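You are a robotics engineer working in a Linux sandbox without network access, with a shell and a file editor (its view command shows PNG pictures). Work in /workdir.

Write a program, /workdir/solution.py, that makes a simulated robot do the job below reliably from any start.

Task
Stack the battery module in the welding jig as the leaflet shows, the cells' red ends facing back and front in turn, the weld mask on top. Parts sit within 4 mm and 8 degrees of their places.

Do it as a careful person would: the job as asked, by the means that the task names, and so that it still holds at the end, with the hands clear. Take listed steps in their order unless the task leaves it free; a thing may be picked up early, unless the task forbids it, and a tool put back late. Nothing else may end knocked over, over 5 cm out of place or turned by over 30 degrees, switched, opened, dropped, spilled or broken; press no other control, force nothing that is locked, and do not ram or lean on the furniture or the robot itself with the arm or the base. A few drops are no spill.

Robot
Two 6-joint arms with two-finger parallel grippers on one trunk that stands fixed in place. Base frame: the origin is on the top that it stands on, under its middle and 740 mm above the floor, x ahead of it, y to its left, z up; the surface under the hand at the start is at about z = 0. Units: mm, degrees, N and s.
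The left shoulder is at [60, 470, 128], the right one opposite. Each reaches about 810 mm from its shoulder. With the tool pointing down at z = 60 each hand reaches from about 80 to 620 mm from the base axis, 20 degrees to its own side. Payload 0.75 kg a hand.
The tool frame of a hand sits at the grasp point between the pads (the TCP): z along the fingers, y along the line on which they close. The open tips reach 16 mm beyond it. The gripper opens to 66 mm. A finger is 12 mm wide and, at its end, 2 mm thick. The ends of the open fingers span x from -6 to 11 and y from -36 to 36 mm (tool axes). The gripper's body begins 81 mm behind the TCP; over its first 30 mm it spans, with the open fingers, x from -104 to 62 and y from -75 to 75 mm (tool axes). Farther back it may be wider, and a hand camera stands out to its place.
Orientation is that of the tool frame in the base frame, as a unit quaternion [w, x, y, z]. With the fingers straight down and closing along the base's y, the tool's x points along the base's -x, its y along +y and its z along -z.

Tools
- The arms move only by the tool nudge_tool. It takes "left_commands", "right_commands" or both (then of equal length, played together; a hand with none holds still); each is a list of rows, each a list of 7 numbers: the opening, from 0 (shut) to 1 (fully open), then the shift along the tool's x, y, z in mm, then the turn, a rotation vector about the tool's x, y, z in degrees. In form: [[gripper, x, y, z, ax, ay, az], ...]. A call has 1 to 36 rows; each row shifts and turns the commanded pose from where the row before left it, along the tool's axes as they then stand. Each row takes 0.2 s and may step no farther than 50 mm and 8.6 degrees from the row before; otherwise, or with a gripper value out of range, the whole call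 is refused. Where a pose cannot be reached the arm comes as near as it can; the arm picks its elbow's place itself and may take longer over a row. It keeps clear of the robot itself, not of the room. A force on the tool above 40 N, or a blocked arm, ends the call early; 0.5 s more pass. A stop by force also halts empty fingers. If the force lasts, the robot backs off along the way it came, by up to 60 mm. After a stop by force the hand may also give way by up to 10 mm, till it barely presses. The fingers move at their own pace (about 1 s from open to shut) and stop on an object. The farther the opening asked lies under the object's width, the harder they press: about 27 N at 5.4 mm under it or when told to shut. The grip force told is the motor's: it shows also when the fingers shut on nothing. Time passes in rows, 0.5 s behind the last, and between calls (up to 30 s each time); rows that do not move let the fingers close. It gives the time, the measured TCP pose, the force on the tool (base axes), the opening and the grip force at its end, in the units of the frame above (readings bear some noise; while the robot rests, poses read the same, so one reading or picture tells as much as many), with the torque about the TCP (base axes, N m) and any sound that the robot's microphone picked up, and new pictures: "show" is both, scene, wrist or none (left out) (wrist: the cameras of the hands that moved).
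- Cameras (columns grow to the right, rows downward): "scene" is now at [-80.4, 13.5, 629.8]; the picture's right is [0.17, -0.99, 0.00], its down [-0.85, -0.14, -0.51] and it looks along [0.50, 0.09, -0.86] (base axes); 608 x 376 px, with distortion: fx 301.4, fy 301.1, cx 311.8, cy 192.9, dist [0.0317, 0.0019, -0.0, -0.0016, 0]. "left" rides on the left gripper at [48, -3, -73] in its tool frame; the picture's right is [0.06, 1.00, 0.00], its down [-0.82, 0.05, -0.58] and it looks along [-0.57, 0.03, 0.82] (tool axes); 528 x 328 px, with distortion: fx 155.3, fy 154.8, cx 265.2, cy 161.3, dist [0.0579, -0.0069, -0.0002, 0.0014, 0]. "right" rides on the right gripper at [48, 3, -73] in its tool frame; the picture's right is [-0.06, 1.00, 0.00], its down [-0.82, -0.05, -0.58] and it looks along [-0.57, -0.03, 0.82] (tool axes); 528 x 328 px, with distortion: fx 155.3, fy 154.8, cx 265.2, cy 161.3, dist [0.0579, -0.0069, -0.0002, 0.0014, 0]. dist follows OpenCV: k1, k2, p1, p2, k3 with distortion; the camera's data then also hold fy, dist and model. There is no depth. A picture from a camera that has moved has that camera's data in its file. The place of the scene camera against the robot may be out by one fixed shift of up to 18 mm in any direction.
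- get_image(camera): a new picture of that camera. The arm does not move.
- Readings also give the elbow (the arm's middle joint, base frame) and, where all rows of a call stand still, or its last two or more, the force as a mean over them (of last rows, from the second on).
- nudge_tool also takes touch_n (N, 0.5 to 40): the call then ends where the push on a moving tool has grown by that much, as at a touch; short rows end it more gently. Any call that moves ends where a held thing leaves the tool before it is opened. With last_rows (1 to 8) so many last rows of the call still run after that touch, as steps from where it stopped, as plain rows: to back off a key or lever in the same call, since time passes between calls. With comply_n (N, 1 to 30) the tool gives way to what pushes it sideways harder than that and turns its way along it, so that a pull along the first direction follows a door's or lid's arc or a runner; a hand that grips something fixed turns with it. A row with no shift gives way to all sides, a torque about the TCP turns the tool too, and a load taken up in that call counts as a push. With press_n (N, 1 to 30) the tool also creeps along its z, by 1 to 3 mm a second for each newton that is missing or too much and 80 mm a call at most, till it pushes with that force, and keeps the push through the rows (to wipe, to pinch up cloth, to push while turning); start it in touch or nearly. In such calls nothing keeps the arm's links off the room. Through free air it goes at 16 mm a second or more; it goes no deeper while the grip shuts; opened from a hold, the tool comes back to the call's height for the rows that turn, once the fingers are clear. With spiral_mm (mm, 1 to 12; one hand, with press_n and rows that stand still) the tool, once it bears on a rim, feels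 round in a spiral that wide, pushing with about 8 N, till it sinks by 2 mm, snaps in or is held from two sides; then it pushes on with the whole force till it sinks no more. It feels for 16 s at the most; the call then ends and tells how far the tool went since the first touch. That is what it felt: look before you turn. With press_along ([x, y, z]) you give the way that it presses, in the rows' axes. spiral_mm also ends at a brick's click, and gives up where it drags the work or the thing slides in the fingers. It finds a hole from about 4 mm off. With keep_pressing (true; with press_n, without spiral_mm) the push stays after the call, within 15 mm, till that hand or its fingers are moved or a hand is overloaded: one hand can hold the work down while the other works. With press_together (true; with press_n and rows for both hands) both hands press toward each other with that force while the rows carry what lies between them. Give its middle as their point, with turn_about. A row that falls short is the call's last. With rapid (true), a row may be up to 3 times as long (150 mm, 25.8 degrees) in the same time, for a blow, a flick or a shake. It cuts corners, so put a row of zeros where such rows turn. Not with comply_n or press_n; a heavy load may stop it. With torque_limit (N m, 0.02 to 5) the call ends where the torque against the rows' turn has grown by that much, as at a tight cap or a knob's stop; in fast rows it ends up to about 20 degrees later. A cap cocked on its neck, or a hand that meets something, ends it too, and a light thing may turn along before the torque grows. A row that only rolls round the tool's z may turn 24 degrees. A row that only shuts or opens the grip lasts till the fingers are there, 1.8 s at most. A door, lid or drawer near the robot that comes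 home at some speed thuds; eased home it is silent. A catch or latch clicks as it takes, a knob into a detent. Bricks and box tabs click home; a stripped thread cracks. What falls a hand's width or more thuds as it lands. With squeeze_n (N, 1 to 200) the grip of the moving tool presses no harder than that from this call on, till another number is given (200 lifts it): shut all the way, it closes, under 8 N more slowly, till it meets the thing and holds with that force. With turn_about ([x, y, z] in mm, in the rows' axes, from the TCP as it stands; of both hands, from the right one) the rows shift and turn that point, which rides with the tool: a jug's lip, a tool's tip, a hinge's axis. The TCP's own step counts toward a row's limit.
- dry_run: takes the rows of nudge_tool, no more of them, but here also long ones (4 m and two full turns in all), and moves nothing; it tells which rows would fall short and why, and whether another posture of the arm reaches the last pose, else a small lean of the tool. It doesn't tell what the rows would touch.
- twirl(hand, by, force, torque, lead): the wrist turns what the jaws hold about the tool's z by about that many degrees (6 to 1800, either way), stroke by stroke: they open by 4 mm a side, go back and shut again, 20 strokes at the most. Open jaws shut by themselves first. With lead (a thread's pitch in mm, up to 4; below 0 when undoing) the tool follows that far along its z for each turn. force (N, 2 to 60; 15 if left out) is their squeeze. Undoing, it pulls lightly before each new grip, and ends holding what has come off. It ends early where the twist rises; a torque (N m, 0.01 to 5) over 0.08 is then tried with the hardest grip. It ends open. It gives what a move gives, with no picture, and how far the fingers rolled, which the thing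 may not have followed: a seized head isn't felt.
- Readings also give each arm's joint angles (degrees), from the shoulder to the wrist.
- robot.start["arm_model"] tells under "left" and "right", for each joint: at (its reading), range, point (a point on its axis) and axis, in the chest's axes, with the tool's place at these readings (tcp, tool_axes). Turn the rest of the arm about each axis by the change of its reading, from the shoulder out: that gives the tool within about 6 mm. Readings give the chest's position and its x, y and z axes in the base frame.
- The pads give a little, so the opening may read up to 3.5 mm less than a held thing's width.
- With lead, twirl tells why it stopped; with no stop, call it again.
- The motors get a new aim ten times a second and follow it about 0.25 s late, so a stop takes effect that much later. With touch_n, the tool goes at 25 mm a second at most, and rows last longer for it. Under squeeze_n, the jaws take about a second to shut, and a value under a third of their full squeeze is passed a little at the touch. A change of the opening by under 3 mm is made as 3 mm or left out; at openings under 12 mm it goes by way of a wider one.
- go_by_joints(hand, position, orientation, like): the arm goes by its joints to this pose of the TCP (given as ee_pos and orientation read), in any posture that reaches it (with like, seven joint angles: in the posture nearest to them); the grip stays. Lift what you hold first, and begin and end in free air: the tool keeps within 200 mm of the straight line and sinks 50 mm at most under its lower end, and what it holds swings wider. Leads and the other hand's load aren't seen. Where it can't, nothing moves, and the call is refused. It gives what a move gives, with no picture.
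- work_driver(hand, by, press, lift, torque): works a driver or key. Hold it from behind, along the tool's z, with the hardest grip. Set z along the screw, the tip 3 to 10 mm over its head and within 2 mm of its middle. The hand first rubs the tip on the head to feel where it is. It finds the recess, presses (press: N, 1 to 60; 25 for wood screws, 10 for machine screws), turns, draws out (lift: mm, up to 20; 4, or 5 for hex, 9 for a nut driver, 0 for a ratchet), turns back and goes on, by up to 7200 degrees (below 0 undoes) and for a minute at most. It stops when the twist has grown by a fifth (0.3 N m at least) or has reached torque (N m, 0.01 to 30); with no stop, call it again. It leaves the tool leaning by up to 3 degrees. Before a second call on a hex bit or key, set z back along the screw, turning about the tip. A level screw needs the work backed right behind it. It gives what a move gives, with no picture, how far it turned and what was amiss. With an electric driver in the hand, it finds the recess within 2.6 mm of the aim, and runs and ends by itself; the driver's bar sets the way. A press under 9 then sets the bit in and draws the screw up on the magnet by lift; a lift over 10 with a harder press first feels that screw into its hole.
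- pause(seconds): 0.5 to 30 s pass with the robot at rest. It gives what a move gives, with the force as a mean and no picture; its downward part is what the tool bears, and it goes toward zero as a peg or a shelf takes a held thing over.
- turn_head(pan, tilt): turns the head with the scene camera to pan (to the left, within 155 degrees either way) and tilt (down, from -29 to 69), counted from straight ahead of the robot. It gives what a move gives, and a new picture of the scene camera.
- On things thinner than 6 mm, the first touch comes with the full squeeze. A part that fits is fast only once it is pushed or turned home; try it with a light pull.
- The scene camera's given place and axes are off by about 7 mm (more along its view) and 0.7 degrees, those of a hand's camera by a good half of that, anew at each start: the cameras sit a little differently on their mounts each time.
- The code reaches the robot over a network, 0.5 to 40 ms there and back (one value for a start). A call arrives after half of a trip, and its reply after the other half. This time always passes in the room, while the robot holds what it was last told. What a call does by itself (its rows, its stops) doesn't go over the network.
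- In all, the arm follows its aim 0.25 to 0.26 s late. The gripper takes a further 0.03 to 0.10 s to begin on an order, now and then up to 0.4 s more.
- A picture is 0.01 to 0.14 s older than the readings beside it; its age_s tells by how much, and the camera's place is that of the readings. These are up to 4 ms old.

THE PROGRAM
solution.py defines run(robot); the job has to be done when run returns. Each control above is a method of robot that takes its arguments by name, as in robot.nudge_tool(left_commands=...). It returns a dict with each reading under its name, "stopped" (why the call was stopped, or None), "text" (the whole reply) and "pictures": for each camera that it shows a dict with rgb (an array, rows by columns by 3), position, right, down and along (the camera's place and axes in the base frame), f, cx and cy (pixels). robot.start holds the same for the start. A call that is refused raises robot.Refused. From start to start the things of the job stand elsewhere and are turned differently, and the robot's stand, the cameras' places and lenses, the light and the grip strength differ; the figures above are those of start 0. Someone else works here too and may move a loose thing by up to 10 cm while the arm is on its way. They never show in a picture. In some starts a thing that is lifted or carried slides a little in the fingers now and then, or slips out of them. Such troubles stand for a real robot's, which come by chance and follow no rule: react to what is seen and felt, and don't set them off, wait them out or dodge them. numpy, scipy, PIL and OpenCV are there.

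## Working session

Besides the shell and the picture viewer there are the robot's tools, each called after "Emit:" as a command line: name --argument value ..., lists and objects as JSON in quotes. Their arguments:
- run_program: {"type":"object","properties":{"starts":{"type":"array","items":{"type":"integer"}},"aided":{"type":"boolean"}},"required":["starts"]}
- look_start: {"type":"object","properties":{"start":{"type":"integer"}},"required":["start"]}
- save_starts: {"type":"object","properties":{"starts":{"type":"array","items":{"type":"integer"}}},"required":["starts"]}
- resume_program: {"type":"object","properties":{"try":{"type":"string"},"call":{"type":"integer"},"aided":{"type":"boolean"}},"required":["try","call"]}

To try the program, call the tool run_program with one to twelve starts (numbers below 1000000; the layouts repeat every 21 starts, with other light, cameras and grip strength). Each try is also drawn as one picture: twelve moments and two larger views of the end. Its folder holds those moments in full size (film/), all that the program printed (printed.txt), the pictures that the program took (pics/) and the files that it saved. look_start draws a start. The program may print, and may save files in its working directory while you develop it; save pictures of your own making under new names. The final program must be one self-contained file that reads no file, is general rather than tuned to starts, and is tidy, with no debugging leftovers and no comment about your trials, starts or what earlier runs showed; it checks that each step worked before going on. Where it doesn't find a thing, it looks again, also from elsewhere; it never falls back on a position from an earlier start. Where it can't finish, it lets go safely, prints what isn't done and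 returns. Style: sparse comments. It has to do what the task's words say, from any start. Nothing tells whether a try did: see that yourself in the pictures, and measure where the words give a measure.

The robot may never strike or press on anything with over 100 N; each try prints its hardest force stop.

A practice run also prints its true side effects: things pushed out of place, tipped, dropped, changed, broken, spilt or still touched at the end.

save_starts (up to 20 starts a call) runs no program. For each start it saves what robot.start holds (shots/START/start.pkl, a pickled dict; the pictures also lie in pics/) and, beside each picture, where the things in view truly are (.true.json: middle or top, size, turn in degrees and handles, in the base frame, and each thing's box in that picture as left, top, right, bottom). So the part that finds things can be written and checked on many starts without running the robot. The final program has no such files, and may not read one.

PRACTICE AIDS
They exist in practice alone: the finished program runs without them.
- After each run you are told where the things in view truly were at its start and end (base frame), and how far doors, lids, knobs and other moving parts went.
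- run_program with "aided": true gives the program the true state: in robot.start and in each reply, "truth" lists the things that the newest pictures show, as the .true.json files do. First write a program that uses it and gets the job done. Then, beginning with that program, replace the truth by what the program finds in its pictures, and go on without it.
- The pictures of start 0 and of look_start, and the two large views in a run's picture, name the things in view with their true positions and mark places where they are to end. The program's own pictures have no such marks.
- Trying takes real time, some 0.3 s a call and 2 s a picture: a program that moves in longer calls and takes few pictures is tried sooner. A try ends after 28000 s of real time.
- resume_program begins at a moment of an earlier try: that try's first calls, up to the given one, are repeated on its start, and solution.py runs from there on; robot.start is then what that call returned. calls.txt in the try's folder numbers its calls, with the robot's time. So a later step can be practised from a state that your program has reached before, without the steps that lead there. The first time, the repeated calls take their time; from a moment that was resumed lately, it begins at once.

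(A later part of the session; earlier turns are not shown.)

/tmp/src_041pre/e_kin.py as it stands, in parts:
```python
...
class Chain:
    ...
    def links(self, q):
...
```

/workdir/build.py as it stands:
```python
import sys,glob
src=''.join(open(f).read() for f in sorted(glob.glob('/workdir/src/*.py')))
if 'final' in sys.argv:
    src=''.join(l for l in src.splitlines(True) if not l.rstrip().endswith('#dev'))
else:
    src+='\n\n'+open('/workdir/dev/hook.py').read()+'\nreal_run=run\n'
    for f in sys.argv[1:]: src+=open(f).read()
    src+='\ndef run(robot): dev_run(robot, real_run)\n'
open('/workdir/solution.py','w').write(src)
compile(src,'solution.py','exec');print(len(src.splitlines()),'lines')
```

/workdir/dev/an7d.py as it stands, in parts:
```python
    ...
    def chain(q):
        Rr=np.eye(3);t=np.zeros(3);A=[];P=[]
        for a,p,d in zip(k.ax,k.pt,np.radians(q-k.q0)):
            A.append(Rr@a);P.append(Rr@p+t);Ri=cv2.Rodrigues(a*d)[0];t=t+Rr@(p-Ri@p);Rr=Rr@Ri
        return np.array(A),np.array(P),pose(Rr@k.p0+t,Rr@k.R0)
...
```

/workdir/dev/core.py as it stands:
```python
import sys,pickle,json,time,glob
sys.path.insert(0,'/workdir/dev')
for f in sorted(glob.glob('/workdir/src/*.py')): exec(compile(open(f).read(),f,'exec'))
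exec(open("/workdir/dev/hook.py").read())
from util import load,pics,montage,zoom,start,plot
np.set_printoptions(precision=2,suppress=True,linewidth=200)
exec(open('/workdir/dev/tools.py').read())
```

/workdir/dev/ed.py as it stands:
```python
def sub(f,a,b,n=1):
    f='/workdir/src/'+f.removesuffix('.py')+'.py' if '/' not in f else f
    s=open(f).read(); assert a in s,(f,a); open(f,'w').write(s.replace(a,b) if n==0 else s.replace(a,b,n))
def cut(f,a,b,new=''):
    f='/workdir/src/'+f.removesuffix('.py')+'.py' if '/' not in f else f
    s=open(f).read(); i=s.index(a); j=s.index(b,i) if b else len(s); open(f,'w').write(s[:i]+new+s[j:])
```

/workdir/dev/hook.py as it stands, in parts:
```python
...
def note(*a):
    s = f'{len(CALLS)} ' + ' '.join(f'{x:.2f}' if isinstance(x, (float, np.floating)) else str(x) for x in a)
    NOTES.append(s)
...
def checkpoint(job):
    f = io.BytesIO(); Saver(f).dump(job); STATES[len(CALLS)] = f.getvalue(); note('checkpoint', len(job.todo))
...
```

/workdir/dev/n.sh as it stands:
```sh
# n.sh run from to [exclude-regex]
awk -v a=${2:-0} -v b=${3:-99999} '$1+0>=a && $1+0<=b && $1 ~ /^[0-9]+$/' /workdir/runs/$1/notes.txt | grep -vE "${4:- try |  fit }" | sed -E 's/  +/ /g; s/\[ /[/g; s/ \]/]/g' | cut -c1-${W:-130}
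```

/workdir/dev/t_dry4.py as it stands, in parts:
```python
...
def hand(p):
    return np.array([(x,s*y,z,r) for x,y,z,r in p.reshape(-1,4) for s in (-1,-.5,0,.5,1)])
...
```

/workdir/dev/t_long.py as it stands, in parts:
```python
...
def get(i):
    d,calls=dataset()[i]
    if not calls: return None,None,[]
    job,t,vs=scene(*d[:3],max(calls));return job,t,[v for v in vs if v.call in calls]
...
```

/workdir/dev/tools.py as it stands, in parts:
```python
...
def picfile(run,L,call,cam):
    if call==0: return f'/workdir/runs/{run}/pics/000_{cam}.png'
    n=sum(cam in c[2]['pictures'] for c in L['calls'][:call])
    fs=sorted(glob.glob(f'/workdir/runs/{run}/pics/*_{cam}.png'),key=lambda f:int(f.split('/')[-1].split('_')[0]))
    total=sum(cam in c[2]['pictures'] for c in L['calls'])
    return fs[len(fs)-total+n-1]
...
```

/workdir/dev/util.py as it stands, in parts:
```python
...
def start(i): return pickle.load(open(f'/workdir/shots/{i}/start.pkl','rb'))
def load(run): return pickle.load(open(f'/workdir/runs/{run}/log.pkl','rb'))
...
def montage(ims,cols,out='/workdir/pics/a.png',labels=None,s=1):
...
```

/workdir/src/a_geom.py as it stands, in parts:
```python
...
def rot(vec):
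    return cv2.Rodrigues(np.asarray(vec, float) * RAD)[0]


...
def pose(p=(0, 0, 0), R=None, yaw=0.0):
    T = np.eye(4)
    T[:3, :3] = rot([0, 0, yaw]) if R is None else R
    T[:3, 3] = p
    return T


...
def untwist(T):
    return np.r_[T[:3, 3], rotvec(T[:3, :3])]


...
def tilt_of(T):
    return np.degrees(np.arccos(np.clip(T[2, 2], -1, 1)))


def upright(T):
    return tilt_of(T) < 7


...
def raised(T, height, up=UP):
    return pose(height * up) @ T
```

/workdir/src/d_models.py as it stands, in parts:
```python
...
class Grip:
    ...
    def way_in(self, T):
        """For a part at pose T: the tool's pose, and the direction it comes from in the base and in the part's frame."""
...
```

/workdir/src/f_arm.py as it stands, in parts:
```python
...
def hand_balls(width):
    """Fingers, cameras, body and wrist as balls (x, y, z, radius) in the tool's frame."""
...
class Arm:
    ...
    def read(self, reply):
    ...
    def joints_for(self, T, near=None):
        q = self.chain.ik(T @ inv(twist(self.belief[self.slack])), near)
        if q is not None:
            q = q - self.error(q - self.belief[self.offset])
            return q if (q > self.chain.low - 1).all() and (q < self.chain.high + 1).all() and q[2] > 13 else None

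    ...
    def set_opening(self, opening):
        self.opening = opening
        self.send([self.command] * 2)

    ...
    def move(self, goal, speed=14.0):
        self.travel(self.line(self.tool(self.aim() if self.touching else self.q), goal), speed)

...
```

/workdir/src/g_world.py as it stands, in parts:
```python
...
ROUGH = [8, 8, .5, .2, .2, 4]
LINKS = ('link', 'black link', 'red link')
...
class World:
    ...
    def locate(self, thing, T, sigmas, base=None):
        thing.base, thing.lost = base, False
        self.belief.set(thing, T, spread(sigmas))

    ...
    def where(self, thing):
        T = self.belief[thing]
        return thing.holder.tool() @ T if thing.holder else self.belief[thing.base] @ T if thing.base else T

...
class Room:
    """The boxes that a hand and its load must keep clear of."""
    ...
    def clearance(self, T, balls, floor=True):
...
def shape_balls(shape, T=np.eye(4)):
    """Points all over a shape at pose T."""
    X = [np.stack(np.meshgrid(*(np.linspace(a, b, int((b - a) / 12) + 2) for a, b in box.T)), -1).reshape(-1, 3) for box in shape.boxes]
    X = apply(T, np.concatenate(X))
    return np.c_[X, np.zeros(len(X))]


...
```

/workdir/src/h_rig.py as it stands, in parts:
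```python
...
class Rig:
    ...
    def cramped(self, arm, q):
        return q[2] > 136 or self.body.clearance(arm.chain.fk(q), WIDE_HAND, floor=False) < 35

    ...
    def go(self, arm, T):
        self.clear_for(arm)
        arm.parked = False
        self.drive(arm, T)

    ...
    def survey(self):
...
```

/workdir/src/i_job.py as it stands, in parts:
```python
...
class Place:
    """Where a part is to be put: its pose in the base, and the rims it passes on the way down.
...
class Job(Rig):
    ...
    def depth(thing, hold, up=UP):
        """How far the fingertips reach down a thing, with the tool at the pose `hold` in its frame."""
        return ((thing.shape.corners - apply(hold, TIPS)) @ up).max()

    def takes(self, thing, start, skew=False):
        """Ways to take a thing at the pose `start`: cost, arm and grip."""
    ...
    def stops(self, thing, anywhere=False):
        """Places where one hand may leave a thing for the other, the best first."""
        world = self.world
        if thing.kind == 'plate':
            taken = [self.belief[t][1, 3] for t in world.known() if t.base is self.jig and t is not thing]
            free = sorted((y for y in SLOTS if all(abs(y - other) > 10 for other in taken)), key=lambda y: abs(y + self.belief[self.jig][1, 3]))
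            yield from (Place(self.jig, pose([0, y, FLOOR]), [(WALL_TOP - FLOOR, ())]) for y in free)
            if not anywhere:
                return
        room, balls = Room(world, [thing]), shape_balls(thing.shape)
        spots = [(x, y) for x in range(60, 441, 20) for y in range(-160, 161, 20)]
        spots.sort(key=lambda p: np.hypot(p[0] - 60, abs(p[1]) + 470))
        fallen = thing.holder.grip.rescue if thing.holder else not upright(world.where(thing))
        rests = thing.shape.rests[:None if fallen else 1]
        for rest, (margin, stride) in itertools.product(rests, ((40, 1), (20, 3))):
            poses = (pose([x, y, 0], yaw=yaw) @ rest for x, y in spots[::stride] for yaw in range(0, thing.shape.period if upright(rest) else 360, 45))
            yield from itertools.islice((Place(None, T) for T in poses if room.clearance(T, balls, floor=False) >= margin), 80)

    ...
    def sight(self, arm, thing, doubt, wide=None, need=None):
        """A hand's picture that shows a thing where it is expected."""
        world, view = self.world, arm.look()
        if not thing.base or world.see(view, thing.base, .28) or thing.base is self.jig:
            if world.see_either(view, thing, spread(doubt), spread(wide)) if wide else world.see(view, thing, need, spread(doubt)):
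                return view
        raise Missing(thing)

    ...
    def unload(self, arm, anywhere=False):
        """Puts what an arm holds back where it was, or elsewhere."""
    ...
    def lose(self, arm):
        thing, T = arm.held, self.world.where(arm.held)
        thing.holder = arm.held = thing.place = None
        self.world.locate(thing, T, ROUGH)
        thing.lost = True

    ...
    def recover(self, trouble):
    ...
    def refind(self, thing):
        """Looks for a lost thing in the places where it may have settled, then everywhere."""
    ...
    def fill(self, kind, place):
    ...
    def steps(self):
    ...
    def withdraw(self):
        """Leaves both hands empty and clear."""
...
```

```bash
cd /workdir/dev; cat > t_turn2.py <<'EOF'
from t_long import *
import collections
def prep(i):
    job,t,vs=get(i);w=job.world;r=job.robot;r.body=job.body;r.dry=0;job.tested={}
    for a in job.arms: r.q[a.hand]=a.q.copy();a.command=a.q;r.c[a.hand]=a.q.copy();a.parked=True
    lost,T=pickle.load(open(f'/tmp/pin_{i}.pkl','rb'));w.locate(t,T,ROUGH);t.tried=[];return job,w,t,T
def show(ws): print([(round(c),a.hand[0],round(g.lean),round(g.skew),g.gap) for c,a,g in ws[:12]])
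for i in(3,9):
    job,w,t,T=prep(i);show(job.takes(t,T))
    room=Room(w,[t],[(t.shape,T)])
    for g in t.shape.grips:
        if g.rescue and g.gap in(66,28):
            tool,up,ou=g.way_in(T)
            if up[2]>.6 and tool[2,2]<.1 and room.clearance(tool,hand_balls(g.gap))>(-5 if g.gap==66 else 1):
                print(g.gap,round(g.lean),g.skew,[round(room.clearance(raised(tool,h,up),hand_balls(g.gap)),1) for h in(0,20,40,60)],round(job.depth(t,g.T,ou)),[None if (q:=a.joints_for(tool)) is None else q.round() for a in job.arms])
job,w,t,T=prep(33)
for yaw in(0,45,90,135):
    for p in((120,-120),(60,-160),(400,0)):
        T=pose([*p,0],yaw=yaw)@t.shape.rests[2];print(p,yaw,round(Room(w,[t]).clearance(T,shape_balls(t.shape),False)),end=' ');show(job.takes(t,T))
EOF
python t_turn2.py
```

```text
[(26, 'l', 180, 0, 66), (26, 'l', 180, 0, 66), (27, 'l', 165, 0, 66), (27, 'l', 165, 0, 66), (27, 'l', 165, 0, 66), (27, 'l', 165, 0, 66), (28, 'l', 150, 0, 66), (28, 'l', 150, 0, 66), (28, 'l', 150, 0, 66), (30, 'l', 150, 0, 66)]
66 150 0.0 [np.float64(3.9), np.float64(10.7), np.float64(19.7), np.float64(36.7)] 24 [array([ 34.,  23., 102.,  36.,  47., -95.]), None]
66 150 0.0 [np.float64(3.9), np.float64(10.7), np.float64(19.7), np.float64(36.7)] 24 [array([ 33.,  23., 103.,  37.,  47.,  83.]), None]
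66 165 0.0 [np.float64(4.2), np.float64(11.1), np.float64(19.3), np.float64(36.8)] 24 [array([ 40.,  25.,  96.,  15.,  51., -74.]), None]
66 165 0.0 [np.float64(4.2), np.float64(11.1), np.float64(19.3), np.float64(36.8)] 24 [array([ 39.,  24.,  97.,  16.,  50., 104.]), None]
66 180 0.0 [np.float64(4.2), np.float64(11.4), np.float64(19.5), np.float64(37.5)] 24 [array([ 46.,  28.,  88.,  -1.,  61., -59.]), None]
66 180 0.0 [np.float64(4.2), np.float64(11.4), np.float64(19.5), np.float64(37.5)] 24 [array([ 45.,  28.,  89.,  -1.,  60., 119.]), None]
66 165 0.0 [np.float64(4.2), np.float64(11.1), np.float64(19.3), np.float64(35.4)] 24 [array([ 52.,  35.,  78., -13.,  73., -50.]), None]
66 165 0.0 [np.float64(4.2), np.float64(11.1), np.float64(19.3), np.float64(36.8)] 24 [array([ 51.,  33.,  80., -13.,  72., 129.]), None]
66 150 0.0 [np.float64(1.9), np.float64(7.5), np.float64(9.7), np.float64(14.2)] 24 [array([ 56.,  43.,  68., -23.,  87., -46.]), array([ 59.,  62.,  30.,   9.,  58., 158.])]
66 150 0.0 [np.float64(3.9), np.float64(10.7), np.float64(19.7), np.float64(36.7)] 24 [array([ 55.,  41.,  70., -23.,  86., 134.]), None]
[(19, 'l', 90, 30, 28), (21, 'l', 90, 30, 28), (22, 'l', 90, 38, 28), (23, 'l', 90, 30, 28), (24, 'l', 90, 38, 28), (24, 'l', 90, 45, 28), (24, 'l', 90, 45, 28), (25, 'l', 90, 38, 28), (26, 'l', 90, 45, 28), (26, 'l', 90, 45, 28), (27, 'l', 90, 45, 28), (27, 'l', 90, 45, 28)]
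28 90 30.0 [np.float64(2.2), np.float64(7.3), np.float64(24.1), np.float64(39.6)] 17 [array([ 53.,  39.,  69.,  -4.,  57., 106.]), None]
28 90 38.0 [np.float64(2.3), np.float64(7.8), np.float64(23.1), 40.0] 19 [array([ 52.,  45.,  56.,  -0.,  71., 103.]), None]
28 90 45.0 [np.float64(2.5), np.float64(8.3), np.float64(22.8), 40.0] 20 [array([ 51.,  53.,  41.,   2.,  85., 102.]), None]
28 90 45.0 [np.float64(2.5), np.float64(8.3), np.float64(22.8), 40.0] 20 [array([ 52.,  54.,  39.,   1.,  86., -77.]), None]
28 90 30.0 [np.float64(2.2), np.float64(8.4), np.float64(26.5), np.float64(39.9)] 15 [array([ 53.,  38.,  69.,  -4.,  57., 106.]), None]
28 90 38.0 [np.float64(2.3), np.float64(7.9), np.float64(25.0), 40.0] 16 [array([ 52.,  44.,  57.,  -0.,  71., 103.]), None]
28 90 45.0 [np.float64(2.3), np.float64(8.3), np.float64(24.2), 40.0] 17 [array([ 51.,  52.,  42.,   2.,  85., 102.]), None]
28 90 45.0 [np.float64(2.3), np.float64(8.3), np.float64(24.2), 40.0] 17 [array([ 52.,  53.,  40.,   1.,  86., -77.]), None]
28 90 30.0 [np.float64(2.2), np.float64(9.7), np.float64(28.2), 40.0] 13 [array([ 53.,  38.,  70.,  -4.,  57., 106.]), None]
28 90 38.0 [np.float64(2.3), np.float64(8.5), np.float64(26.4), 40.0] 15 [array([ 52.,  44.,  57.,  -0.,  71., 103.]), None]
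28 90 38.0 [np.float64(1.3), np.float64(8.5), np.float64(26.4), np.float64(37.7)] 15 [array([ 53.,  44.,  56.,  -1.,  72., -76.]), None]
28 90 45.0 [np.float64(2.3), np.float64(8.3), np.float64(25.3), 40.0] 16 [array([ 51.,  51.,  43.,   2.,  85., 102.]), None]
28 90 45.0 [np.float64(2.3), np.float64(8.3), np.float64(25.3), 40.0] 16 [array([ 52.,  52.,  41.,   1.,  86., -77.]), None]
66 165 0.0 [np.float64(-4.6), np.float64(-6.9), np.float64(-4.3), np.float64(-1.7)] 25 [None, array([ 39.,  49.,  62.,  45.,  68., 157.])]
(120, -120) 0 40 [(26, 'r', 165, 0, 66), (26, 'r', 180, 0, 66), (27, 'r', 90, 45, 28), (27, 'r', 165, 0, 66), (28, 'r', 90, 45, 28), (29, 'l', 165, 0, 66), (29, 'r', 90, 45, 28), (29, 'r', 180, 0, 66)]
(60, -160) 0 -2 [(21, 'r', 90, 38, 28), (22, 'r', 90, 38, 28), (23, 'r', 90, 45, 28), (23, 'r', 90, 38, 28), (24, 'r', 90, 38, 28), (25, 'r', 90, 38, 28), (25, 'r', 90, 45, 28), (26, 'r', 90, 38, 28), (26, 'r', 180, 0, 66), (26, 'r', 165, 0, 66), (26, 'r', 90, 45, 28), (31, 'r', 90, 45, 28)]
(400, 0) 0 40 [(28, 'r', 165, 0, 66), (28, 'r', 165, 0, 66), (28, 'l', 165, 0, 66), (28, 'l', 165, 0, 66), (29, 'r', 150, 0, 66), (29, 'r', 150, 0, 66), (29, 'l', 150, 0, 66), (29, 'l', 150, 0, 66), (29, 'r', 180, 0, 66), (30, 'l', 180, 0, 66)]
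(120, -120) 45 -1 [(23, 'r', 90, 38, 28), (24, 'r', 90, 45, 28), (25, 'r', 90, 38, 28), (26, 'r', 90, 38, 28), (27, 'r', 90, 45, 28), (27, 'r', 165, 0, 66), (28, 'r', 90, 45, 28), (29, 'l', 165, 0, 66), (31, 'r', 180, 0, 66)]
(60, -160) 45 2 [(22, 'r', 90, 38, 28), (24, 'r', 90, 45, 28), (24, 'r', 90, 38, 28), (25, 'r', 180, 0, 66), (25, 'r', 165, 0, 66), (25, 'r', 165, 0, 66), (25, 'r', 165, 0, 66), (26, 'r', 90, 38, 28), (26, 'r', 90, 45, 28), (27, 'r', 150, 0, 66), (27, 'r', 150, 0, 66), (27, 'r', 90, 45, 28)]
(400, 0) 45 -6 [(28, 'l', 165, 0, 66), (28, 'r', 165, 0, 66), (29, 'r', 150, 0, 66)]
(120, -120) 90 -11 [(26, 'r', 180, 0, 66), (27, 'r', 165, 0, 66), (27, 'r', 165, 0, 66)]
(60, -160) 90 14 [(25, 'r', 180, 0, 66), (25, 'r', 180, 0, 66), (25, 'r', 165, 0, 66), (26, 'r', 165, 0, 66), (26, 'r', 165, 0, 66), (26, 'r', 150, 0, 66), (27, 'r', 150, 0, 66), (27, 'r', 150, 0, 66)]
(400, 0) 90 -7 [(26, 'r', 90, 45, 28), (26, 'l', 90, 45, 28), (28, 'r', 90, 45, 28), (28, 'l', 90, 45, 28), (28, 'r', 165, 0, 66), (28, 'l', 165, 0, 66), (29, 'r', 90, 45, 28), (29, 'l', 90, 45, 28), (30, 'r', 180, 0, 66), (30, 'l', 180, 0, 66)]
(120, -120) 135 -8 [(26, 'r', 165, 0, 66), (26, 'r', 165, 0, 66), (27, 'r', 150, 0, 66), (27, 'r', 150, 0, 66), (27, 'r', 180, 0, 66)]
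(60, -160) 135 27 [(25, 'r', 180, 0, 66), (25, 'r', 180, 0, 66), (25, 'r', 165, 0, 66), (25, 'r', 165, 0, 66), (26, 'r', 165, 0, 66), (26, 'r', 165, 0, 66), (27, 'r', 150, 0, 66), (27, 'r', 150, 0, 66), (27, 'r', 150, 0, 66), (30, 'l', 150, 0, 66)]
(400, 0) 135 -7 [(28, 'r', 165, 0, 66), (28, 'l', 165, 0, 66), (29, 'l', 150, 0, 66)]
```

```bash
cd /workdir/dev; cat > /tmp/e.py <<'EOF'
from ed import *
cut('i_job',"        spots = [(x, y) for x in range(60, 441, 20)","        for rest, (margin","""        fallen = thing.holder.grip.rescue if thing.holder else not upright(world.where(thing))
        rests, step = thing.shape.rests[:None if fallen else 1], 40 if fallen and thing.shape.overturns else 20
        spots = [(x, step * k) for x in range(60, 461, step) for k in range(-8, 9)]
        spots.sort(key=lambda p: np.hypot(p[0] - 60, abs(p[1]) + 470))
""")
sub('i_job',"floor=False) >= margin), 80)","floor=False) >= margin), 4 * step)")
sub('i_job',"range(60, 461, step)","range(60, 441, step)")
EOF
PYTHONPATH=. python /tmp/e.py; cat >> t_turn.py <<'EOF'
EOF
python - <<'EOF'
s=open('/workdir/dev/t_turn.py').read()
s=s.replace("t.tried=[]\n","t.tried=[]\n    if t.kind=='mask':\n        for x in w.things:\n            if not x.base and x.kind in LINKS+('carrier',): x.lost=True\n")
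open('/workdir/dev/t_turn.py','w').write(s)
EOF
(timeout 550 python t_turn.py 1 8 4 3 > /tmp/o1 2>&1 &  timeout 550 python t_turn.py 9 18 30 33 45 > /tmp/o2 2>&1; wait); cat /tmp/o1 /tmp/o2
```

```text
1 carrier False [ 198. -240.   14.] [-0.25  0.01 -0.97] OK shove[ 0. 38.  0.] !no hand can  r90/roll38/c15 (97,-120,t39) r20/roll0/c3 J dry 49 4s
8 carrier False [149.  62.  11.] [-0. -0. -1.] OK shove[ -27. -100.    0.] !no hand can  shove[ 0. 38.  0.] !no hand can  shove[-10.  37.   0.] !no hand can  l165/roll0/c21 (100,-160,t180) r90/roll38/c15 (102,-238,t39) r10/roll0/c2 J dry 82 13s
4 carrier True [ 35. -95.  39.] [-0.97  0.03 -0.25] OK r90/roll15/c5 (140,-237,t39) r0/roll0/c1 J dry 39 3s
3 mask False [387. 145.  25.] [-0. -0. -1.] OK l180/roll0/c21 (100,240,t180) r90/roll45/c15 (100,-231,t39) r0/roll0/c0 J dry 127 8s
9 mask False [424.  -6.  24.] [ 0.66  0.   -0.75] OK l90/roll30/c10 (214,-234,t39) r10/roll0/c2 J dry 27 3s
18 mask False [ 47. 128.  21.] [ 0.75  0.01 -0.66] OK l90/roll30/c10 (66,126,t39) l10/roll0/c2 J dry 35 2s
30 mask False [324. 120.  24.] [ 0.38  0.01 -0.92] OK l90/roll30/c10 (60,-271,t39) r10/roll0/c2 J dry 48 3s
33 mask False [146. -31.  25.] [ 0. -0. -1.] OK shove[-32. -55.   0.] !no hand can  r180/roll0/c21 (60,-280,t180) l90/roll45/c15 (66,126,t39) l10/roll0/c2 J dry 195 14s
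45 mask False [336. 244.  19.] [-0.72  0.02 -0.7 ] OK l90/roll45/c18 (214,-234,t39) r10/roll0/c2 J dry 19 2s
```

```bash
cd /workdir; cat > dev/x_flip.py <<'EOF'
class Upright(Exception): pass
_pick = Job.pick
def flip(job, t, rng):
    w = job.world
    for _ in range(3):
        try:
            if t.lost: job.refind(t)
            if t.lost or not upright(w.where(t)): return
            cost, arm, grip = job.takes(t, w.where(t))[0]
            _pick(job, arm, t, grip)
            clear = job.clearance(arm); room = Room(w); balls = shape_balls(t.shape)
            for k in range(6000):
                xy = [rng.uniform(120, 430), rng.uniform(-330, 330)]; yaw = rng.uniform(0, 360)
                P = pose([*xy, 118], yaw=yaw) @ pose(R=rot([0, rng.choice([-1, 1]) * 92, 0])); tool = P @ grip.T
                if room.clearance(pose([*xy, 0], yaw=yaw), balls, False) < 15 - k / 300 or clear(tool) < 8: continue
                q = arm.joints_for(tool)
                if q is not None and q[2] > 25 and not job.cramped(arm, q) and arm.chain.links(q)[1][3:, 2].min() > 90: break
            else:
                note('no drop pose'); job.unload(arm); return
            job.go(arm, tool); note('DROP', t.kind, untwist(P))
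            arm.set_opening(45); job.lose(arm); t.haunts = [Place(None, P)]
            arm.move(arm.tool() @ pose([0, 0, -45]), 20); arm.move(raised(arm.tool(), 40), 20)
            job.refind(t)
        except Trouble as e:
            note('flip trouble', e); job.recover(e)
def pick(self, arm, thing, grip):
    if not grip.rescue: 
        self.go(arm, raised(grip.way_in(self.world.where(thing))[0], 50)); self.sight(arm, thing, [3, 3, .3, .1, .1, 4])
        raise Upright()
    return _pick(self, arm, thing, grip)
Job.pick = pick
def real_run(robot):
    job = Job(robot); job.survey(); steps = job.steps(); res = []
    rng = np.random.default_rng(int(robot.start['left_ee_pos'][0] * 10) + int(robot.start['right_ee_pos'][1] * 10) % 1000)
    for kind in ('carrier', 'mask'):
        t = next(t for t in job.world.things if t.kind == kind)
        flip(job, t, rng)
        job.todo = [s for s in steps if s[0] == kind]; checkpoint(job)
        tilt = 'lost' if t.lost else int(tilt_of(job.world.where(t)))
        try: job.fill(*job.todo[0])
        except Upright: res.append((kind, tilt, 'ok'))
        except Trouble as e: note('FAILED', kind, e); res.append((kind, tilt, 'FAIL'))
        note('RESULT', res[-1]); job.withdraw()
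    print(res)
EOF
python build.py dev/x_flip.py
```

```text
2435 lines
```

Emit:
run_program --starts '[42,43,44,45,46,47]'

```text
start 42: the program ran to its end; ended at 309 s after 284 calls; force stops 0; side effects: none; picture: runs/041_start42/film.png
truly, at the start (base frame, mm): small battery cell middle [363.0, 453.0, 65.0], turned -88.0 degrees; small battery cell middle [365.0, 391.0, 65.0], turned -88.0 degrees; small battery cell middle [368.0, 329.0, 65.0], turned -88.0 degrees; small battery cell middle [467.0, 457.0, 65.0], turned -88.0 degrees; small battery cell middle [469.0, 395.0, 65.0], turned -88.0 degrees; small battery cell middle [472.0, 333.0, 65.0], turned -88.0 degrees; insulating plate middle [412.0, -143.0, 57.0], turned -92.0 degrees; insulating plate middle [411.0, -179.0, 57.0], turned -92.0 degrees; insulating plate middle [410.0, -215.0, 57.0], turned -92.0 degrees; insulating plate middle [408.0, -251.0, 57.0], turned -92.0 degrees; insulating plate middle [407.0, -287.0, 57.0], turned -92.0 degrees; link carrier middle [169.0, -305.0, 7.0], turned -166.0 degrees; cell link middle [319.0, 43.0, 8.0], turned 73.0 degrees; cell link middle [434.0, 15.0, 8.0], turned -130.0 degrees; cell link middle [259.0, -181.0, 8.0], turned 126.0 degrees; cell link middle [417.0, -82.0, 8.0], turned 140.0 degrees
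truly, at the end (base frame, mm): small battery cell middle [363.0, 453.0, 65.0], turned -88.0 degrees; small battery cell middle [365.0, 391.0, 65.0], turned -88.0 degrees; small battery cell middle [368.0, 329.0, 65.0], turned -88.0 degrees; small battery cell middle [467.0, 457.0, 65.0], turned -88.0 degrees; small battery cell middle [469.0, 395.0, 65.0], turned -88.0 degrees; small battery cell middle [472.0, 333.0, 65.0], turned -88.0 degrees; insulating plate middle [412.0, -143.0, 57.0], turned -92.0 degrees; insulating plate middle [411.0, -179.0, 57.0], turned -92.0 degrees; insulating plate middle [410.0, -215.0, 57.0], turned -92.0 degrees; insulating plate middle [408.0, -251.0, 57.0], turned -92.0 degrees; insulating plate middle [407.0, -287.0, 57.0], turned -92.0 degrees; link carrier middle [85.0, -292.0, 7.0], turned -167.0 degrees; cell link middle [434.0, 15.0, 8.0], turned -130.0 degrees; cell link middle [259.0, -181.0, 8.0], turned 126.0 degrees; cell link middle [417.0, -82.0, 8.0], turned 140.0 degrees; cell link middle [525.0, -282.0, 8.0], turned 73.0 degrees
[('carrier', 0, 'ok'), ('mask', 0, 'ok')]
calls 284 wall 322 cpu 27

start 43: the program ran to its end; ended at 307 s after 235 calls; force stops 0; side effects: none; picture: runs/041_start43/film.png
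truly, at the start (base frame, mm): small battery cell middle [281.0, 269.0, 65.0], turned -89.0 degrees; small battery cell middle [282.0, 207.0, 65.0], turned -89.0 degrees; small battery cell middle [283.0, 145.0, 65.0], turned -89.0 degrees; small battery cell middle [385.0, 271.0, 65.0], turned -89.0 degrees; small battery cell middle [386.0, 209.0, 65.0], turned -89.0 degrees; small battery cell middle [387.0, 147.0, 65.0], turned -89.0 degrees; insulating plate middle [286.0, -350.0, 57.0], turned -78.0 degrees; insulating plate middle [294.0, -386.0, 57.0], turned -78.0 degrees; insulating plate middle [301.0, -421.0, 57.0], turned -78.0 degrees; insulating plate middle [309.0, -456.0, 57.0], turned -78.0 degrees; insulating plate middle [317.0, -491.0, 57.0], turned -78.0 degrees; link carrier middle [191.0, -376.0, 7.0], turned -91.0 degrees; cell link middle [386.0, -35.0, 8.0], turned -144.0 degrees; cell link middle [342.0, -172.0, 8.0], turned -67.0 degrees; cell link middle [503.0, -391.0, 8.0], turned -136.0 degrees; cell link middle [110.0, -357.0, 8.0], turned 158.0 degrees
truly, at the end (base frame, mm): small battery cell middle [281.0, 269.0, 65.0], turned -89.0 degrees; small battery cell middle [282.0, 207.0, 65.0], turned -89.0 degrees; small battery cell middle [283.0, 145.0, 65.0], turned -89.0 degrees; small battery cell middle [385.0, 271.0, 65.0], turned -89.0 degrees; small battery cell middle [386.0, 209.0, 65.0], turned -89.0 degrees; small battery cell middle [387.0, 147.0, 65.0], turned -89.0 degrees; insulating plate middle [286.0, -350.0, 57.0], turned -78.0 degrees; insulating plate middle [294.0, -386.0, 57.0], turned -78.0 degrees; insulating plate middle [301.0, -421.0, 57.0], turned -78.0 degrees; insulating plate middle [309.0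, -456.0, 57.0], turned -78.0 degrees; insulating plate middle [317.0, -491.0, 57.0], turned -78.0 degrees; link carrier middle [204.0, -373.0, 7.0], turned -80.0 degrees; cell link middle [386.0, -35.0, 8.0], turned -144.0 degrees; cell link middle [342.0, -172.0, 8.0], turned -67.0 degrees; cell link middle [503.0, -391.0, 8.0], turned -136.0 degrees; cell link middle [110.0, -357.0, 8.0], turned 158.0 degrees
[('carrier', 0, 'ok'), ('mask', 0, 'ok')]
calls 235 wall 314 cpu 28

start 44: the program ran to its end; ended at 325 s after 306 calls; force stops 3, the hardest at 46 N; side effects: none; picture: runs/041_start44/film.png
truly, at the start (base frame, mm): small battery cell middle [290.0, 306.0, 65.0], turned -87.0 degrees; small battery cell middle [293.0, 244.0, 65.0], turned -87.0 degrees; small battery cell middle [297.0, 182.0, 65.0], turned -87.0 degrees; small battery cell middle [394.0, 312.0, 65.0], turned -87.0 degrees; small battery cell middle [397.0, 250.0, 65.0], turned -87.0 degrees; small battery cell middle [401.0, 188.0, 65.0], turned -87.0 degrees; insulating plate middle [385.0, -238.0, 57.0], turned -93.0 degrees; insulating plate middle [384.0, -274.0, 57.0], turned -93.0 degrees; insulating plate middle [382.0, -310.0, 57.0], turned -93.0 degrees; insulating plate middle [380.0, -346.0, 57.0], turned -93.0 degrees; insulating plate middle [378.0, -382.0, 57.0], turned -93.0 degrees; link carrier middle [109.0, -287.0, 7.0], turned -37.0 degrees; cell link middle [65.0, 48.0, 8.0], turned 91.0 degrees; cell link middle [350.0, 19.0, 8.0], turned 35.0 degrees; cell link middle [55.0, -138.0, 8.0], turned -151.0 degrees; cell link middle [328.0, -57.0, 8.0], turned 162.0 degrees
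truly, at the end (base frame, mm): small battery cell middle [296.0, 305.0, 65.0], turned -87.0 degrees; small battery cell middle [297.0, 244.0, 65.0], turned -87.0 degrees; small battery cell middle [300.0, 182.0, 65.0], turned -87.0 degrees; small battery cell middle [398.0, 311.0, 65.0], turned -87.0 degrees; small battery cell middle [401.0, 249.0, 65.0], turned -87.0 degrees; small battery cell middle [404.0, 187.0, 65.0], turned -87.0 degrees; insulating plate middle [385.0, -238.0, 57.0], turned -93.0 degrees; insulating plate middle [384.0, -274.0, 57.0], turned -93.0 degrees; insulating plate middle [382.0, -310.0, 57.0], turned -93.0 degrees; insulating plate middle [380.0, -346.0, 57.0], turned -93.0 degrees; insulating plate middle [378.0, -382.0, 57.0], turned -93.0 degrees; link carrier middle [111.0, -286.0, 7.0], turned -37.0 degrees; cell link middle [65.0, 48.0, 8.0], turned 91.0 degrees; cell link middle [350.0, 19.0, 8.0], turned 35.0 degrees; cell link middle [55.0, -138.0, 8.0], turned -151.0 degrees; cell link middle [328.0, -57.0, 8.0], turned 162.0 degrees
[('carrier', 0, 'ok'), ('mask', 0, 'ok')]
calls 306 wall 328 cpu 23

start 45: the program ran to its end; ended at 268 s after 227 calls; force stops 0; side effects: none; picture: runs/041_start45/film.png
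truly, at the start (base frame, mm): small battery cell middle [341.0, 406.0, 65.0], turned -93.0 degrees; small battery cell middle [338.0, 344.0, 65.0], turned -93.0 degrees; small battery cell middle [334.0, 282.0, 65.0], turned -93.0 degrees; small battery cell middle [445.0, 400.0, 65.0], turned -93.0 degrees; small battery cell middle [442.0, 338.0, 65.0], turned -93.0 degrees; small battery cell middle [438.0, 276.0, 65.0], turned -93.0 degrees; insulating plate middle [402.0, -177.0, 57.0], turned -88.0 degrees; insulating plate middle [403.0, -213.0, 57.0], turned -88.0 degrees; insulating plate middle [405.0, -249.0, 57.0], turned -88.0 degrees; insulating plate middle [406.0, -285.0, 57.0], turned -88.0 degrees; insulating plate middle [408.0, -321.0, 57.0], turned -88.0 degrees; link carrier middle [201.0, -285.0, 7.0], turned -91.0 degrees; cell link middle [488.0, -261.0, 8.0], turned -132.0 degrees; cell link middle [33.0, -178.0, 8.0], turned -73.0 degrees; cell link middle [316.0, -309.0, 8.0], turned 180.0 degrees; cell link middle [377.0, -16.0, 8.0], turned -33.0 degrees
truly, at the end (base frame, mm): small battery cell middle [341.0, 406.0, 65.0], turned -93.0 degrees; small battery cell middle [338.0, 344.0, 65.0], turned -93.0 degrees; small battery cell middle [334.0, 282.0, 65.0], turned -93.0 degrees; small battery cell middle [445.0, 400.0, 65.0], turned -93.0 degrees; small battery cell middle [442.0, 338.0, 65.0], turned -93.0 degrees; small battery cell middle [438.0, 276.0, 65.0], turned -93.0 degrees; insulating plate middle [402.0, -177.0, 57.0], turned -88.0 degrees; insulating plate middle [403.0, -213.0, 57.0], turned -88.0 degrees; insulating plate middle [405.0, -249.0, 57.0], turned -88.0 degrees; insulating plate middle [406.0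, -285.0, 57.0], turned -88.0 degrees; insulating plate middle [408.0, -321.0, 57.0], turned -88.0 degrees; link carrier middle [200.0, -287.0, 7.0], turned -91.0 degrees; cell link middle [488.0, -261.0, 8.0], turned -132.0 degrees; cell link middle [33.0, -178.0, 8.0], turned -73.0 degrees; cell link middle [316.0, -309.0, 8.0], turned 180.0 degrees; cell link middle [377.0, -16.0, 8.0], turned -33.0 degrees
[('carrier', 0, 'ok'), ('mask', 0, 'ok')]
calls 227 wall 279 cpu 23

start 46: the program ran to its end; ended at 284 s after 249 calls; force stops 0; side effects: none; picture: runs/041_start46/film.png
truly, at the start (base frame, mm): small battery cell middle [334.0, 304.0, 65.0], turned -102.0 degrees; small battery cell middle [321.0, 243.0, 65.0], turned -102.0 degrees; small battery cell middle [308.0, 183.0, 65.0], turned -102.0 degrees; small battery cell middle [436.0, 282.0, 65.0], turned -102.0 degrees; small battery cell middle [423.0, 221.0, 65.0], turned -102.0 degrees; small battery cell middle [410.0, 161.0, 65.0], turned -102.0 degrees; insulating plate middle [347.0, -229.0, 57.0], turned -79.0 degrees; insulating plate middle [354.0, -264.0, 57.0], turned -79.0 degrees; insulating plate middle [361.0, -300.0, 57.0], turned -79.0 degrees; insulating plate middle [368.0, -335.0, 57.0], turned -79.0 degrees; insulating plate middle [375.0, -370.0, 57.0], turned -79.0 degrees; link carrier middle [228.0, -343.0, 7.0], turned -92.0 degrees; cell link middle [455.0, -431.0, 8.0], turned -22.0 degrees; cell link middle [126.0, -231.0, 8.0], turned 127.0 degrees; cell link middle [282.0, -511.0, 8.0], turned 31.0 degrees; cell link middle [136.0, -53.0, 8.0], turned 89.0 degrees
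truly, at the end (base frame, mm): small battery cell middle [334.0, 304.0, 65.0], turned -102.0 degrees; small battery cell middle [321.0, 243.0, 65.0], turned -102.0 degrees; small battery cell middle [308.0, 183.0, 65.0], turned -102.0 degrees; small battery cell middle [436.0, 282.0, 65.0], turned -102.0 degrees; small battery cell middle [423.0, 221.0, 65.0], turned -102.0 degrees; small battery cell middle [410.0, 161.0, 65.0], turned -102.0 degrees; insulating plate middle [347.0, -229.0, 57.0], turned -79.0 degrees; insulating plate middle [354.0, -264.0, 57.0], turned -79.0 degrees; insulating plate middle [361.0, -300.0, 57.0], turned -79.0 degrees; insulating plate middle [368.0, -335.0, 57.0], turned -79.0 degrees; insulating plate middle [375.0, -370.0, 57.0], turned -79.0 degrees; link carrier middle [229.0, -344.0, 7.0], turned -92.0 degrees; cell link middle [455.0, -431.0, 8.0], turned -22.0 degrees; cell link middle [126.0, -231.0, 8.0], turned 127.0 degrees; cell link middle [282.0, -511.0, 8.0], turned 31.0 degrees; cell link middle [136.0, -53.0, 8.0], turned 89.0 degrees
[('carrier', 0, 'ok'), ('mask', 0, 'ok')]
calls 249 wall 292 cpu 26

start 47: the program ran to its end; ended at 298 s after 242 calls; force stops 0; side effects: none; picture: runs/041_start47/film.png
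truly, at the start (base frame, mm): small battery cell middle [341.0, 343.0, 65.0], turned -93.0 degrees; small battery cell middle [337.0, 281.0, 65.0], turned -93.0 degrees; small battery cell middle [333.0, 219.0, 65.0], turned -93.0 degrees; small battery cell middle [445.0, 337.0, 65.0], turned -93.0 degrees; small battery cell middle [441.0, 275.0, 65.0], turned -93.0 degrees; small battery cell middle [437.0, 213.0, 65.0], turned -93.0 degrees; insulating plate middle [397.0, -176.0, 57.0], turned -90.0 degrees; insulating plate middle [397.0, -212.0, 57.0], turned -90.0 degrees; insulating plate middle [397.0, -248.0, 57.0], turned -90.0 degrees; insulating plate middle [397.0, -284.0, 57.0], turned -90.0 degrees; insulating plate middle [397.0, -320.0, 57.0], turned -90.0 degrees; link carrier middle [113.0, -260.0, 7.0], turned -85.0 degrees; cell link middle [442.0, 50.0, 8.0], turned 142.0 degrees; cell link middle [132.0, 114.0, 8.0], turned -99.0 degrees; cell link middle [382.0, -35.0, 8.0], turned 141.0 degrees; cell link middle [418.0, -102.0, 8.0], turned -51.0 degrees
truly, at the end (base frame, mm): small battery cell middle [341.0, 343.0, 65.0], turned -93.0 degrees; small battery cell middle [337.0, 281.0, 65.0], turned -93.0 degrees; small battery cell middle [333.0, 219.0, 65.0], turned -93.0 degrees; small battery cell middle [445.0, 337.0, 65.0], turned -93.0 degrees; small battery cell middle [441.0, 275.0, 65.0], turned -93.0 degrees; small battery cell middle [437.0, 213.0, 65.0], turned -93.0 degrees; insulating plate middle [397.0, -176.0, 57.0], turned -90.0 degrees; insulating plate middle [397.0, -212.0, 57.0], turned -90.0 degrees; insulating plate middle [397.0, -248.0, 57.0], turned -90.0 degrees; insulating plate middle [397.0,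 -284.0, 57.0], turned -90.0 degrees; insulating plate middle [397.0, -320.0, 57.0], turned -90.0 degrees; link carrier middle [138.0, -218.0, 7.0], turned -86.0 degrees; cell link middle [442.0, 50.0, 8.0], turned 142.0 degrees; cell link middle [132.0, 114.0, 8.0], turned -99.0 degrees; cell link middle [382.0, -35.0, 8.0], turned 141.0 degrees; cell link middle [418.0, -102.0, 8.0], turned -51.0 degrees
[('carrier', 0, 'ok'), ('mask', 0, 'ok')]
calls 242 wall 304 cpu 26
```

```bash
cd /workdir; for r in runs/041_*; do echo == $r; grep -E "DROP|TROUBLE|trouble|no drop|RESULT|tumble|carry|STOPPED|put" $r/notes.txt | cut -c1-170; done
```

```text
== runs/041_start42
96 carry carrier right [ 169.4 -310.3    0.1    0.    -0.1  -76.2] lean 0.00 12.20 0.00 False
99 flip trouble the carrier is not where it should be
115 carry carrier right [  79.1 -333.7   -0.1    0.1   -0.1  -76.8] lean 20.00 12.20 0.00 False
129 no drop pose
130 put carrier False [  86.1 -295.9    0.1    0.     0.   -77.2]
171 RESULT ('carrier', 0, 'ok')
212 carry mask left [234.5 419.9   0.1  -0.   -0.  168.4] lean 0.00 15.40 0.00 False
228 no drop pose
229 put mask False [237.2 421.7   0.1   0.    0.  168.4]
280 RESULT ('mask', 0, 'ok')
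== runs/041_start43
86 carry carrier right [ 190.  -377.9    0.1   -0.1   -0.    -1.1] lean 28.00 12.20 0.00 False
105 no drop pose
106 put carrier False [ 205.7 -374.     0.2    0.     0.    10.5]
137 RESULT ('carrier', 0, 'ok')
170 carry mask left [ 72.  281.6   0.1  -0.   -0.  147.5] lean 0.00 15.40 0.00 False
189 no drop pose
190 put mask False [ 94.  249.7  -0.    0.    0.  146.9]
232 RESULT ('mask', 0, 'ok')
== runs/041_start44
113 carry carrier right [ 106.3 -285.3    0.1   -0.1   -0.    52.7] lean 0.00 12.20 0.00 False
124 no drop pose
125 put carrier False [ 107.6 -283.4    0.3    0.     0.    52.6]
166 RESULT ('carrier', 0, 'ok')
193 carry mask left [195.5 296.2   0.1   0.   -0.    0.8] lean 0.00 15.40 0.00 False
207 STOPPED stopped in row 2 (left hand): the force on the tool passed its limit at 46 N (the readings are from after the stop); the commanded pose is now the measured on
207 flip trouble the left arm stopped: stopped in row 2 (left hand): the force on the tool passed its limit at 46 N (the readings are from after the stop); the commanded 
232 carry mask left [192.5 294.4   0.2   0.   -0.1   0.9] lean 0.00 15.40 0.00 False
256 STOPPED stopped in row 4 (left hand): the force on the tool passed its limit at 40 N (the readings are from after the stop); the commanded pose is now the measured on
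256 flip trouble the left arm stopped: stopped in row 4 (left hand): the force on the tool passed its limit at 40 N (the readings are from after the stop); the commanded 
269 carry mask left [192.6 292.5   0.2   0.   -0.1   1. ] lean 0.00 15.40 0.00 False
286 STOPPED stopped in row 1 (left hand): the force on the tool passed its limit at 40 N (the readings are from after the stop); the commanded pose is now the measured on
286 flip trouble the left arm stopped: stopped in row 1 (left hand): the force on the tool passed its limit at 40 N (the readings are from after the stop); the commanded 
299 RESULT ('mask', 0, 'ok')
== runs/041_start45
90 carry carrier right [ 203.1 -285.7    0.1   -0.    -0.    -0.6] lean 0.00 12.20 0.00 False
101 no drop pose
102 put carrier False [ 206.2 -283.9    0.3    0.     0.    -0.5]
135 RESULT ('carrier', 0, 'ok')
176 carry mask left [220.3 378.1   0.   -0.   -0.  168.8] lean 0.00 15.40 0.00 False
191 no drop pose
192 put mask False [220.7 378.1  -0.    0.    0.  168.7]
223 RESULT ('mask', 0, 'ok')
== runs/041_start46
123 carry carrier right [ 228.  -344.2    0.1   -0.1   -0.    -1.2] lean 0.00 12.20 0.00 False
132 no drop pose
133 put carrier False [ 227.6 -343.4    0.4    0.     0.    -1.4]
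172 RESULT ('carrier', 0, 'ok')
198 carry mask left [121.1 253.1   0.1   0.   -0.1  24.9] lean 0.00 15.40 0.00 False
214 no drop pose
214 put mask False [ 96.3 211.    0.1   0.    0.   25.1]
246 RESULT ('mask', 0, 'ok')
== runs/041_start47
95 carry carrier right [ 107.1 -261.1    0.1   -0.1   -0.     4.8] lean 0.00 12.20 0.00 False
111 no drop pose
112 put carrier False [ 132.6 -217.1   -0.1    0.     0.     4.4]
137 RESULT ('carrier', 0, 'ok')
174 carry mask left [192.9 320.6   0.   -0.   -0.  172. ] lean 0.00 15.40 0.00 False
187 no drop pose
188 put mask False [198.1 320.8   0.3   0.    0.  171.7]
238 RESULT ('mask', 0, 'ok')
```

```bash
cd /workdir; W=170 bash dev/n.sh 041_start44 193 210 "try"; cd dev; python - <<'EOF'
from core import *
L=load('041_start44');print(L['start']['arm_model']['left']['range'])
for a in L['arms']:
    if 203<=a['call']<=208: print(a['call'],a['hand'],a['q'],a['command'],untwist(a['tool']))
EOF
```

```text
193 carry mask left [195.5 296.2 0.1 0. -0. 0.8] lean 0.00 15.40 0.00 False
198 fit 33 mask 0.74 218 [-3. -1.7 0.4 0.1 -0.1 0.2] chi 1.80
200 fit 34 mask 0.73 206 [0. -0.2 0.1 0. 0. -0.1] chi 0.46
207 STOPPED stopped in row 2 (left hand): the force on the tool passed its limit at 46 N (the readings are from after the stop); the commanded pose is now the measured on
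207 flip trouble the left arm stopped: stopped in row 2 (left hand): the force on the tool passed its limit at 46 N (the readings are from after the stop); the commanded 
[[-175.0, 175.0], [-104.0, 70.0], [0.0, 0.0], [2.0, 178.0], [-175.0, 175.0], [-105.0, 126.0], [-175.0, 175.0]]
203 left [ 55.4  -15.04 140.09  -1.6   52.62 -29.58] [ 55.72 -14.34 139.99  -1.5   52.96 -29.54] [191.37 289.15  63.32 125.9  128.54  -0.1 ]
204 left [ 55.16 -15.08 140.15  -1.43  52.58 -29.51] [ 55.05 -14.34 139.99  -1.5   52.96 -29.54] [191.63 289.6   63.22 125.45 129.    -0.32]
205 left [ 55.76 -13.37 141.31  -2.64  47.97 -29.45] [ 54.92 -11.21 142.19  -1.76  47.61 -30.34] [196.07 285.01  51.72 125.58 126.26   0.69]
206 left [ 55.91 -13.18 141.34  -2.9   47.23 -28.81] [ 55.53 -11.09 142.32  -2.74  47.36 -28.5 ] [197.39 283.32  50.94 124.83 126.22   0.83]
207 left [ 55.98 -13.17 141.24  -3.17  47.29 -28.63] [ 55.   -10.16 142.85  -1.65  47.69 -29.94] [198.02 283.17  51.32 124.85 126.11   1.14]
208 left [ 55.98 -13.17 141.24  -3.17  47.29 -28.63] [ 55.98 -13.17 141.24  -3.17  47.29 -28.63] [198.02 283.17  51.32 124.85 126.11   1.14]
```

```bash
cd /workdir; W=190 bash dev/n.sh 041_start44 190 300 "zzz" | head -70; cd dev; python - <<'EOF'
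from core import *
L=load('041_start44')
ims=[];lab=[]
for c in (198,200):
    ims.append(cv2.imread(picfile('041_start44',L,c,'left'))[:,:,::-1]);lab.append(c)
import glob
for f in sorted(glob.glob('/workdir/runs/041_start44/film/*'))[7:9]:
    ims.append(cv2.resize(cv2.imread(f)[:,:,::-1],(528,328)));lab.append(f[-12:])
montage(ims,2,labels=lab,s=1.5)
EOF
```

```text
193 carry mask left [195.5 296.2 0.1 0. -0. 0.8] lean 0.00 15.40 0.00 False
198 fit 33 mask 0.74 218 [-3. -1.7 0.4 0.1 -0.1 0.2] chi 1.80
200 fit 34 mask 0.73 206 [0. -0.2 0.1 0. 0. -0.1] chi 0.46
200 try 0 [-1.5 3.7 -5.1 0.3 0.2 -0.1]
201 try 1 [-0.6 -1.4 1. 0.2 0.1 -1.]
202 try 2 [-0.1 -1.3 1.5 0.1 -0. -0.8]
203 try 3 [1.3 0.3 1.4 0.1 0. -0.3]
204 try 4 [1.1 -0.2 1.5 0.2 -0.1 -0.7]
205 try 0 [-4. 4.7 -9.4 1. 1.7 0.6]
206 try 1 [-5.4 6.5 -8.6 1.4 2.1 0.3]
207 STOPPED stopped in row 2 (left hand): the force on the tool passed its limit at 46 N (the readings are from after the stop); the commanded pose is now the measured one
207 flip trouble the left arm stopped: stopped in row 2 (left hand): the force on the tool passed its limit at 46 N (the readings are from after the stop); the commanded pose is now the meas
232 carry mask left [192.5 294.4 0.2 0. -0.1 0.9] lean 0.00 15.40 0.00 False
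245 fit 35 mask 0.72 210 [0.2 -2.1 -0.5 -0.1 -0.1 0.] chi 1.37
247 fit 36 mask 0.74 208 [-0.1 -0.1 0.4 -0. -0.1 0.1] chi 0.92
247 try 0 [0.6 1.1 -3.9 0.2 -0.2 0.5]
248 try 1 [-0.7 0.1 -0.9 0.4 -0.3 0.2]
249 try 0 [-3. 2. -2.8 0.4 1. -0.2]
250 try 1 [-2.6 1.4 -2.6 0.2 1. -0.]
251 try 2 [0.1 -0.3 -3. 0. 0.7 0.6]
252 try 3 [-0.8 2.5 -2.7 0.1 0.9 0.1]
253 try 4 [-1.7 1.5 -2.3 -0.1 1.2 0.1]
254 try 5 [-0.9 2.1 -3. 0.4 0.6 0.2]
255 try 6 [-1.2 2.9 -2.8 0.6 0.6 0.1]
256 STOPPED stopped in row 4 (left hand): the force on the tool passed its limit at 40 N (the readings are from after the stop); the commanded pose is now the measured one
256 flip trouble the left arm stopped: stopped in row 4 (left hand): the force on the tool passed its limit at 40 N (the readings are from after the stop); the commanded pose is now the meas
269 carry mask left [192.6 292.5 0.2 0. -0.1 1.] lean 0.00 15.40 0.00 False
273 fit 37 mask 0.69 215 [-0.5 -0.1 0.1 -0.1 -0. -0.1] chi 0.54
275 fit 38 mask 0.67 186 [0.5 -0.3 -0. 0. -0. 0.1] chi 1.19
275 try 0 [0.9 -3.5 -0.5 -1.1 -0.4 -0.2]
276 try 1 [0.1 0.7 0.8 -0.2 0.4 0.2]
277 try 0 [-0.6 2.1 -3.3 0.2 0.4 0.7]
278 try 1 [-1.1 2.8 -2.9 0.5 0.5 0.7]
279 try 2 [-1.2 2.5 -2.7 0.9 0.4 0.8]
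280 try 3 [-1.6 2.7 -2.4 0.7 0.6 0.4]
281 try 4 [-1.1 1.9 -2.5 0.5 0.5 0.2]
282 try 5 [-1.7 0.8 -2.2 0.2 0.6 0.2]
283 try 6 [-1.8 1.6 -2. 0.3 0.7 0.3]
284 try 7 [-2. 1.5 -2.1 0.3 0.6 0.3]
285 grip miss [-1.8 0.7 -2.4 0.1 0.4 0.3]
286 STOPPED stopped in row 1 (left hand): the force on the tool passed its limit at 40 N (the readings are from after the stop); the commanded pose is now the measured one
286 flip trouble the left arm stopped: stopped in row 1 (left hand): the force on the tool passed its limit at 40 N (the readings are from after the stop); the commanded pose is now the meas
290 checkpoint 1
299 fit 39 mask 0.71 216 [2.1 -0.3 0.2 -0.1 -0. -0.7] chi 0.87
299 RESULT ('mask', 0, 'ok')
```

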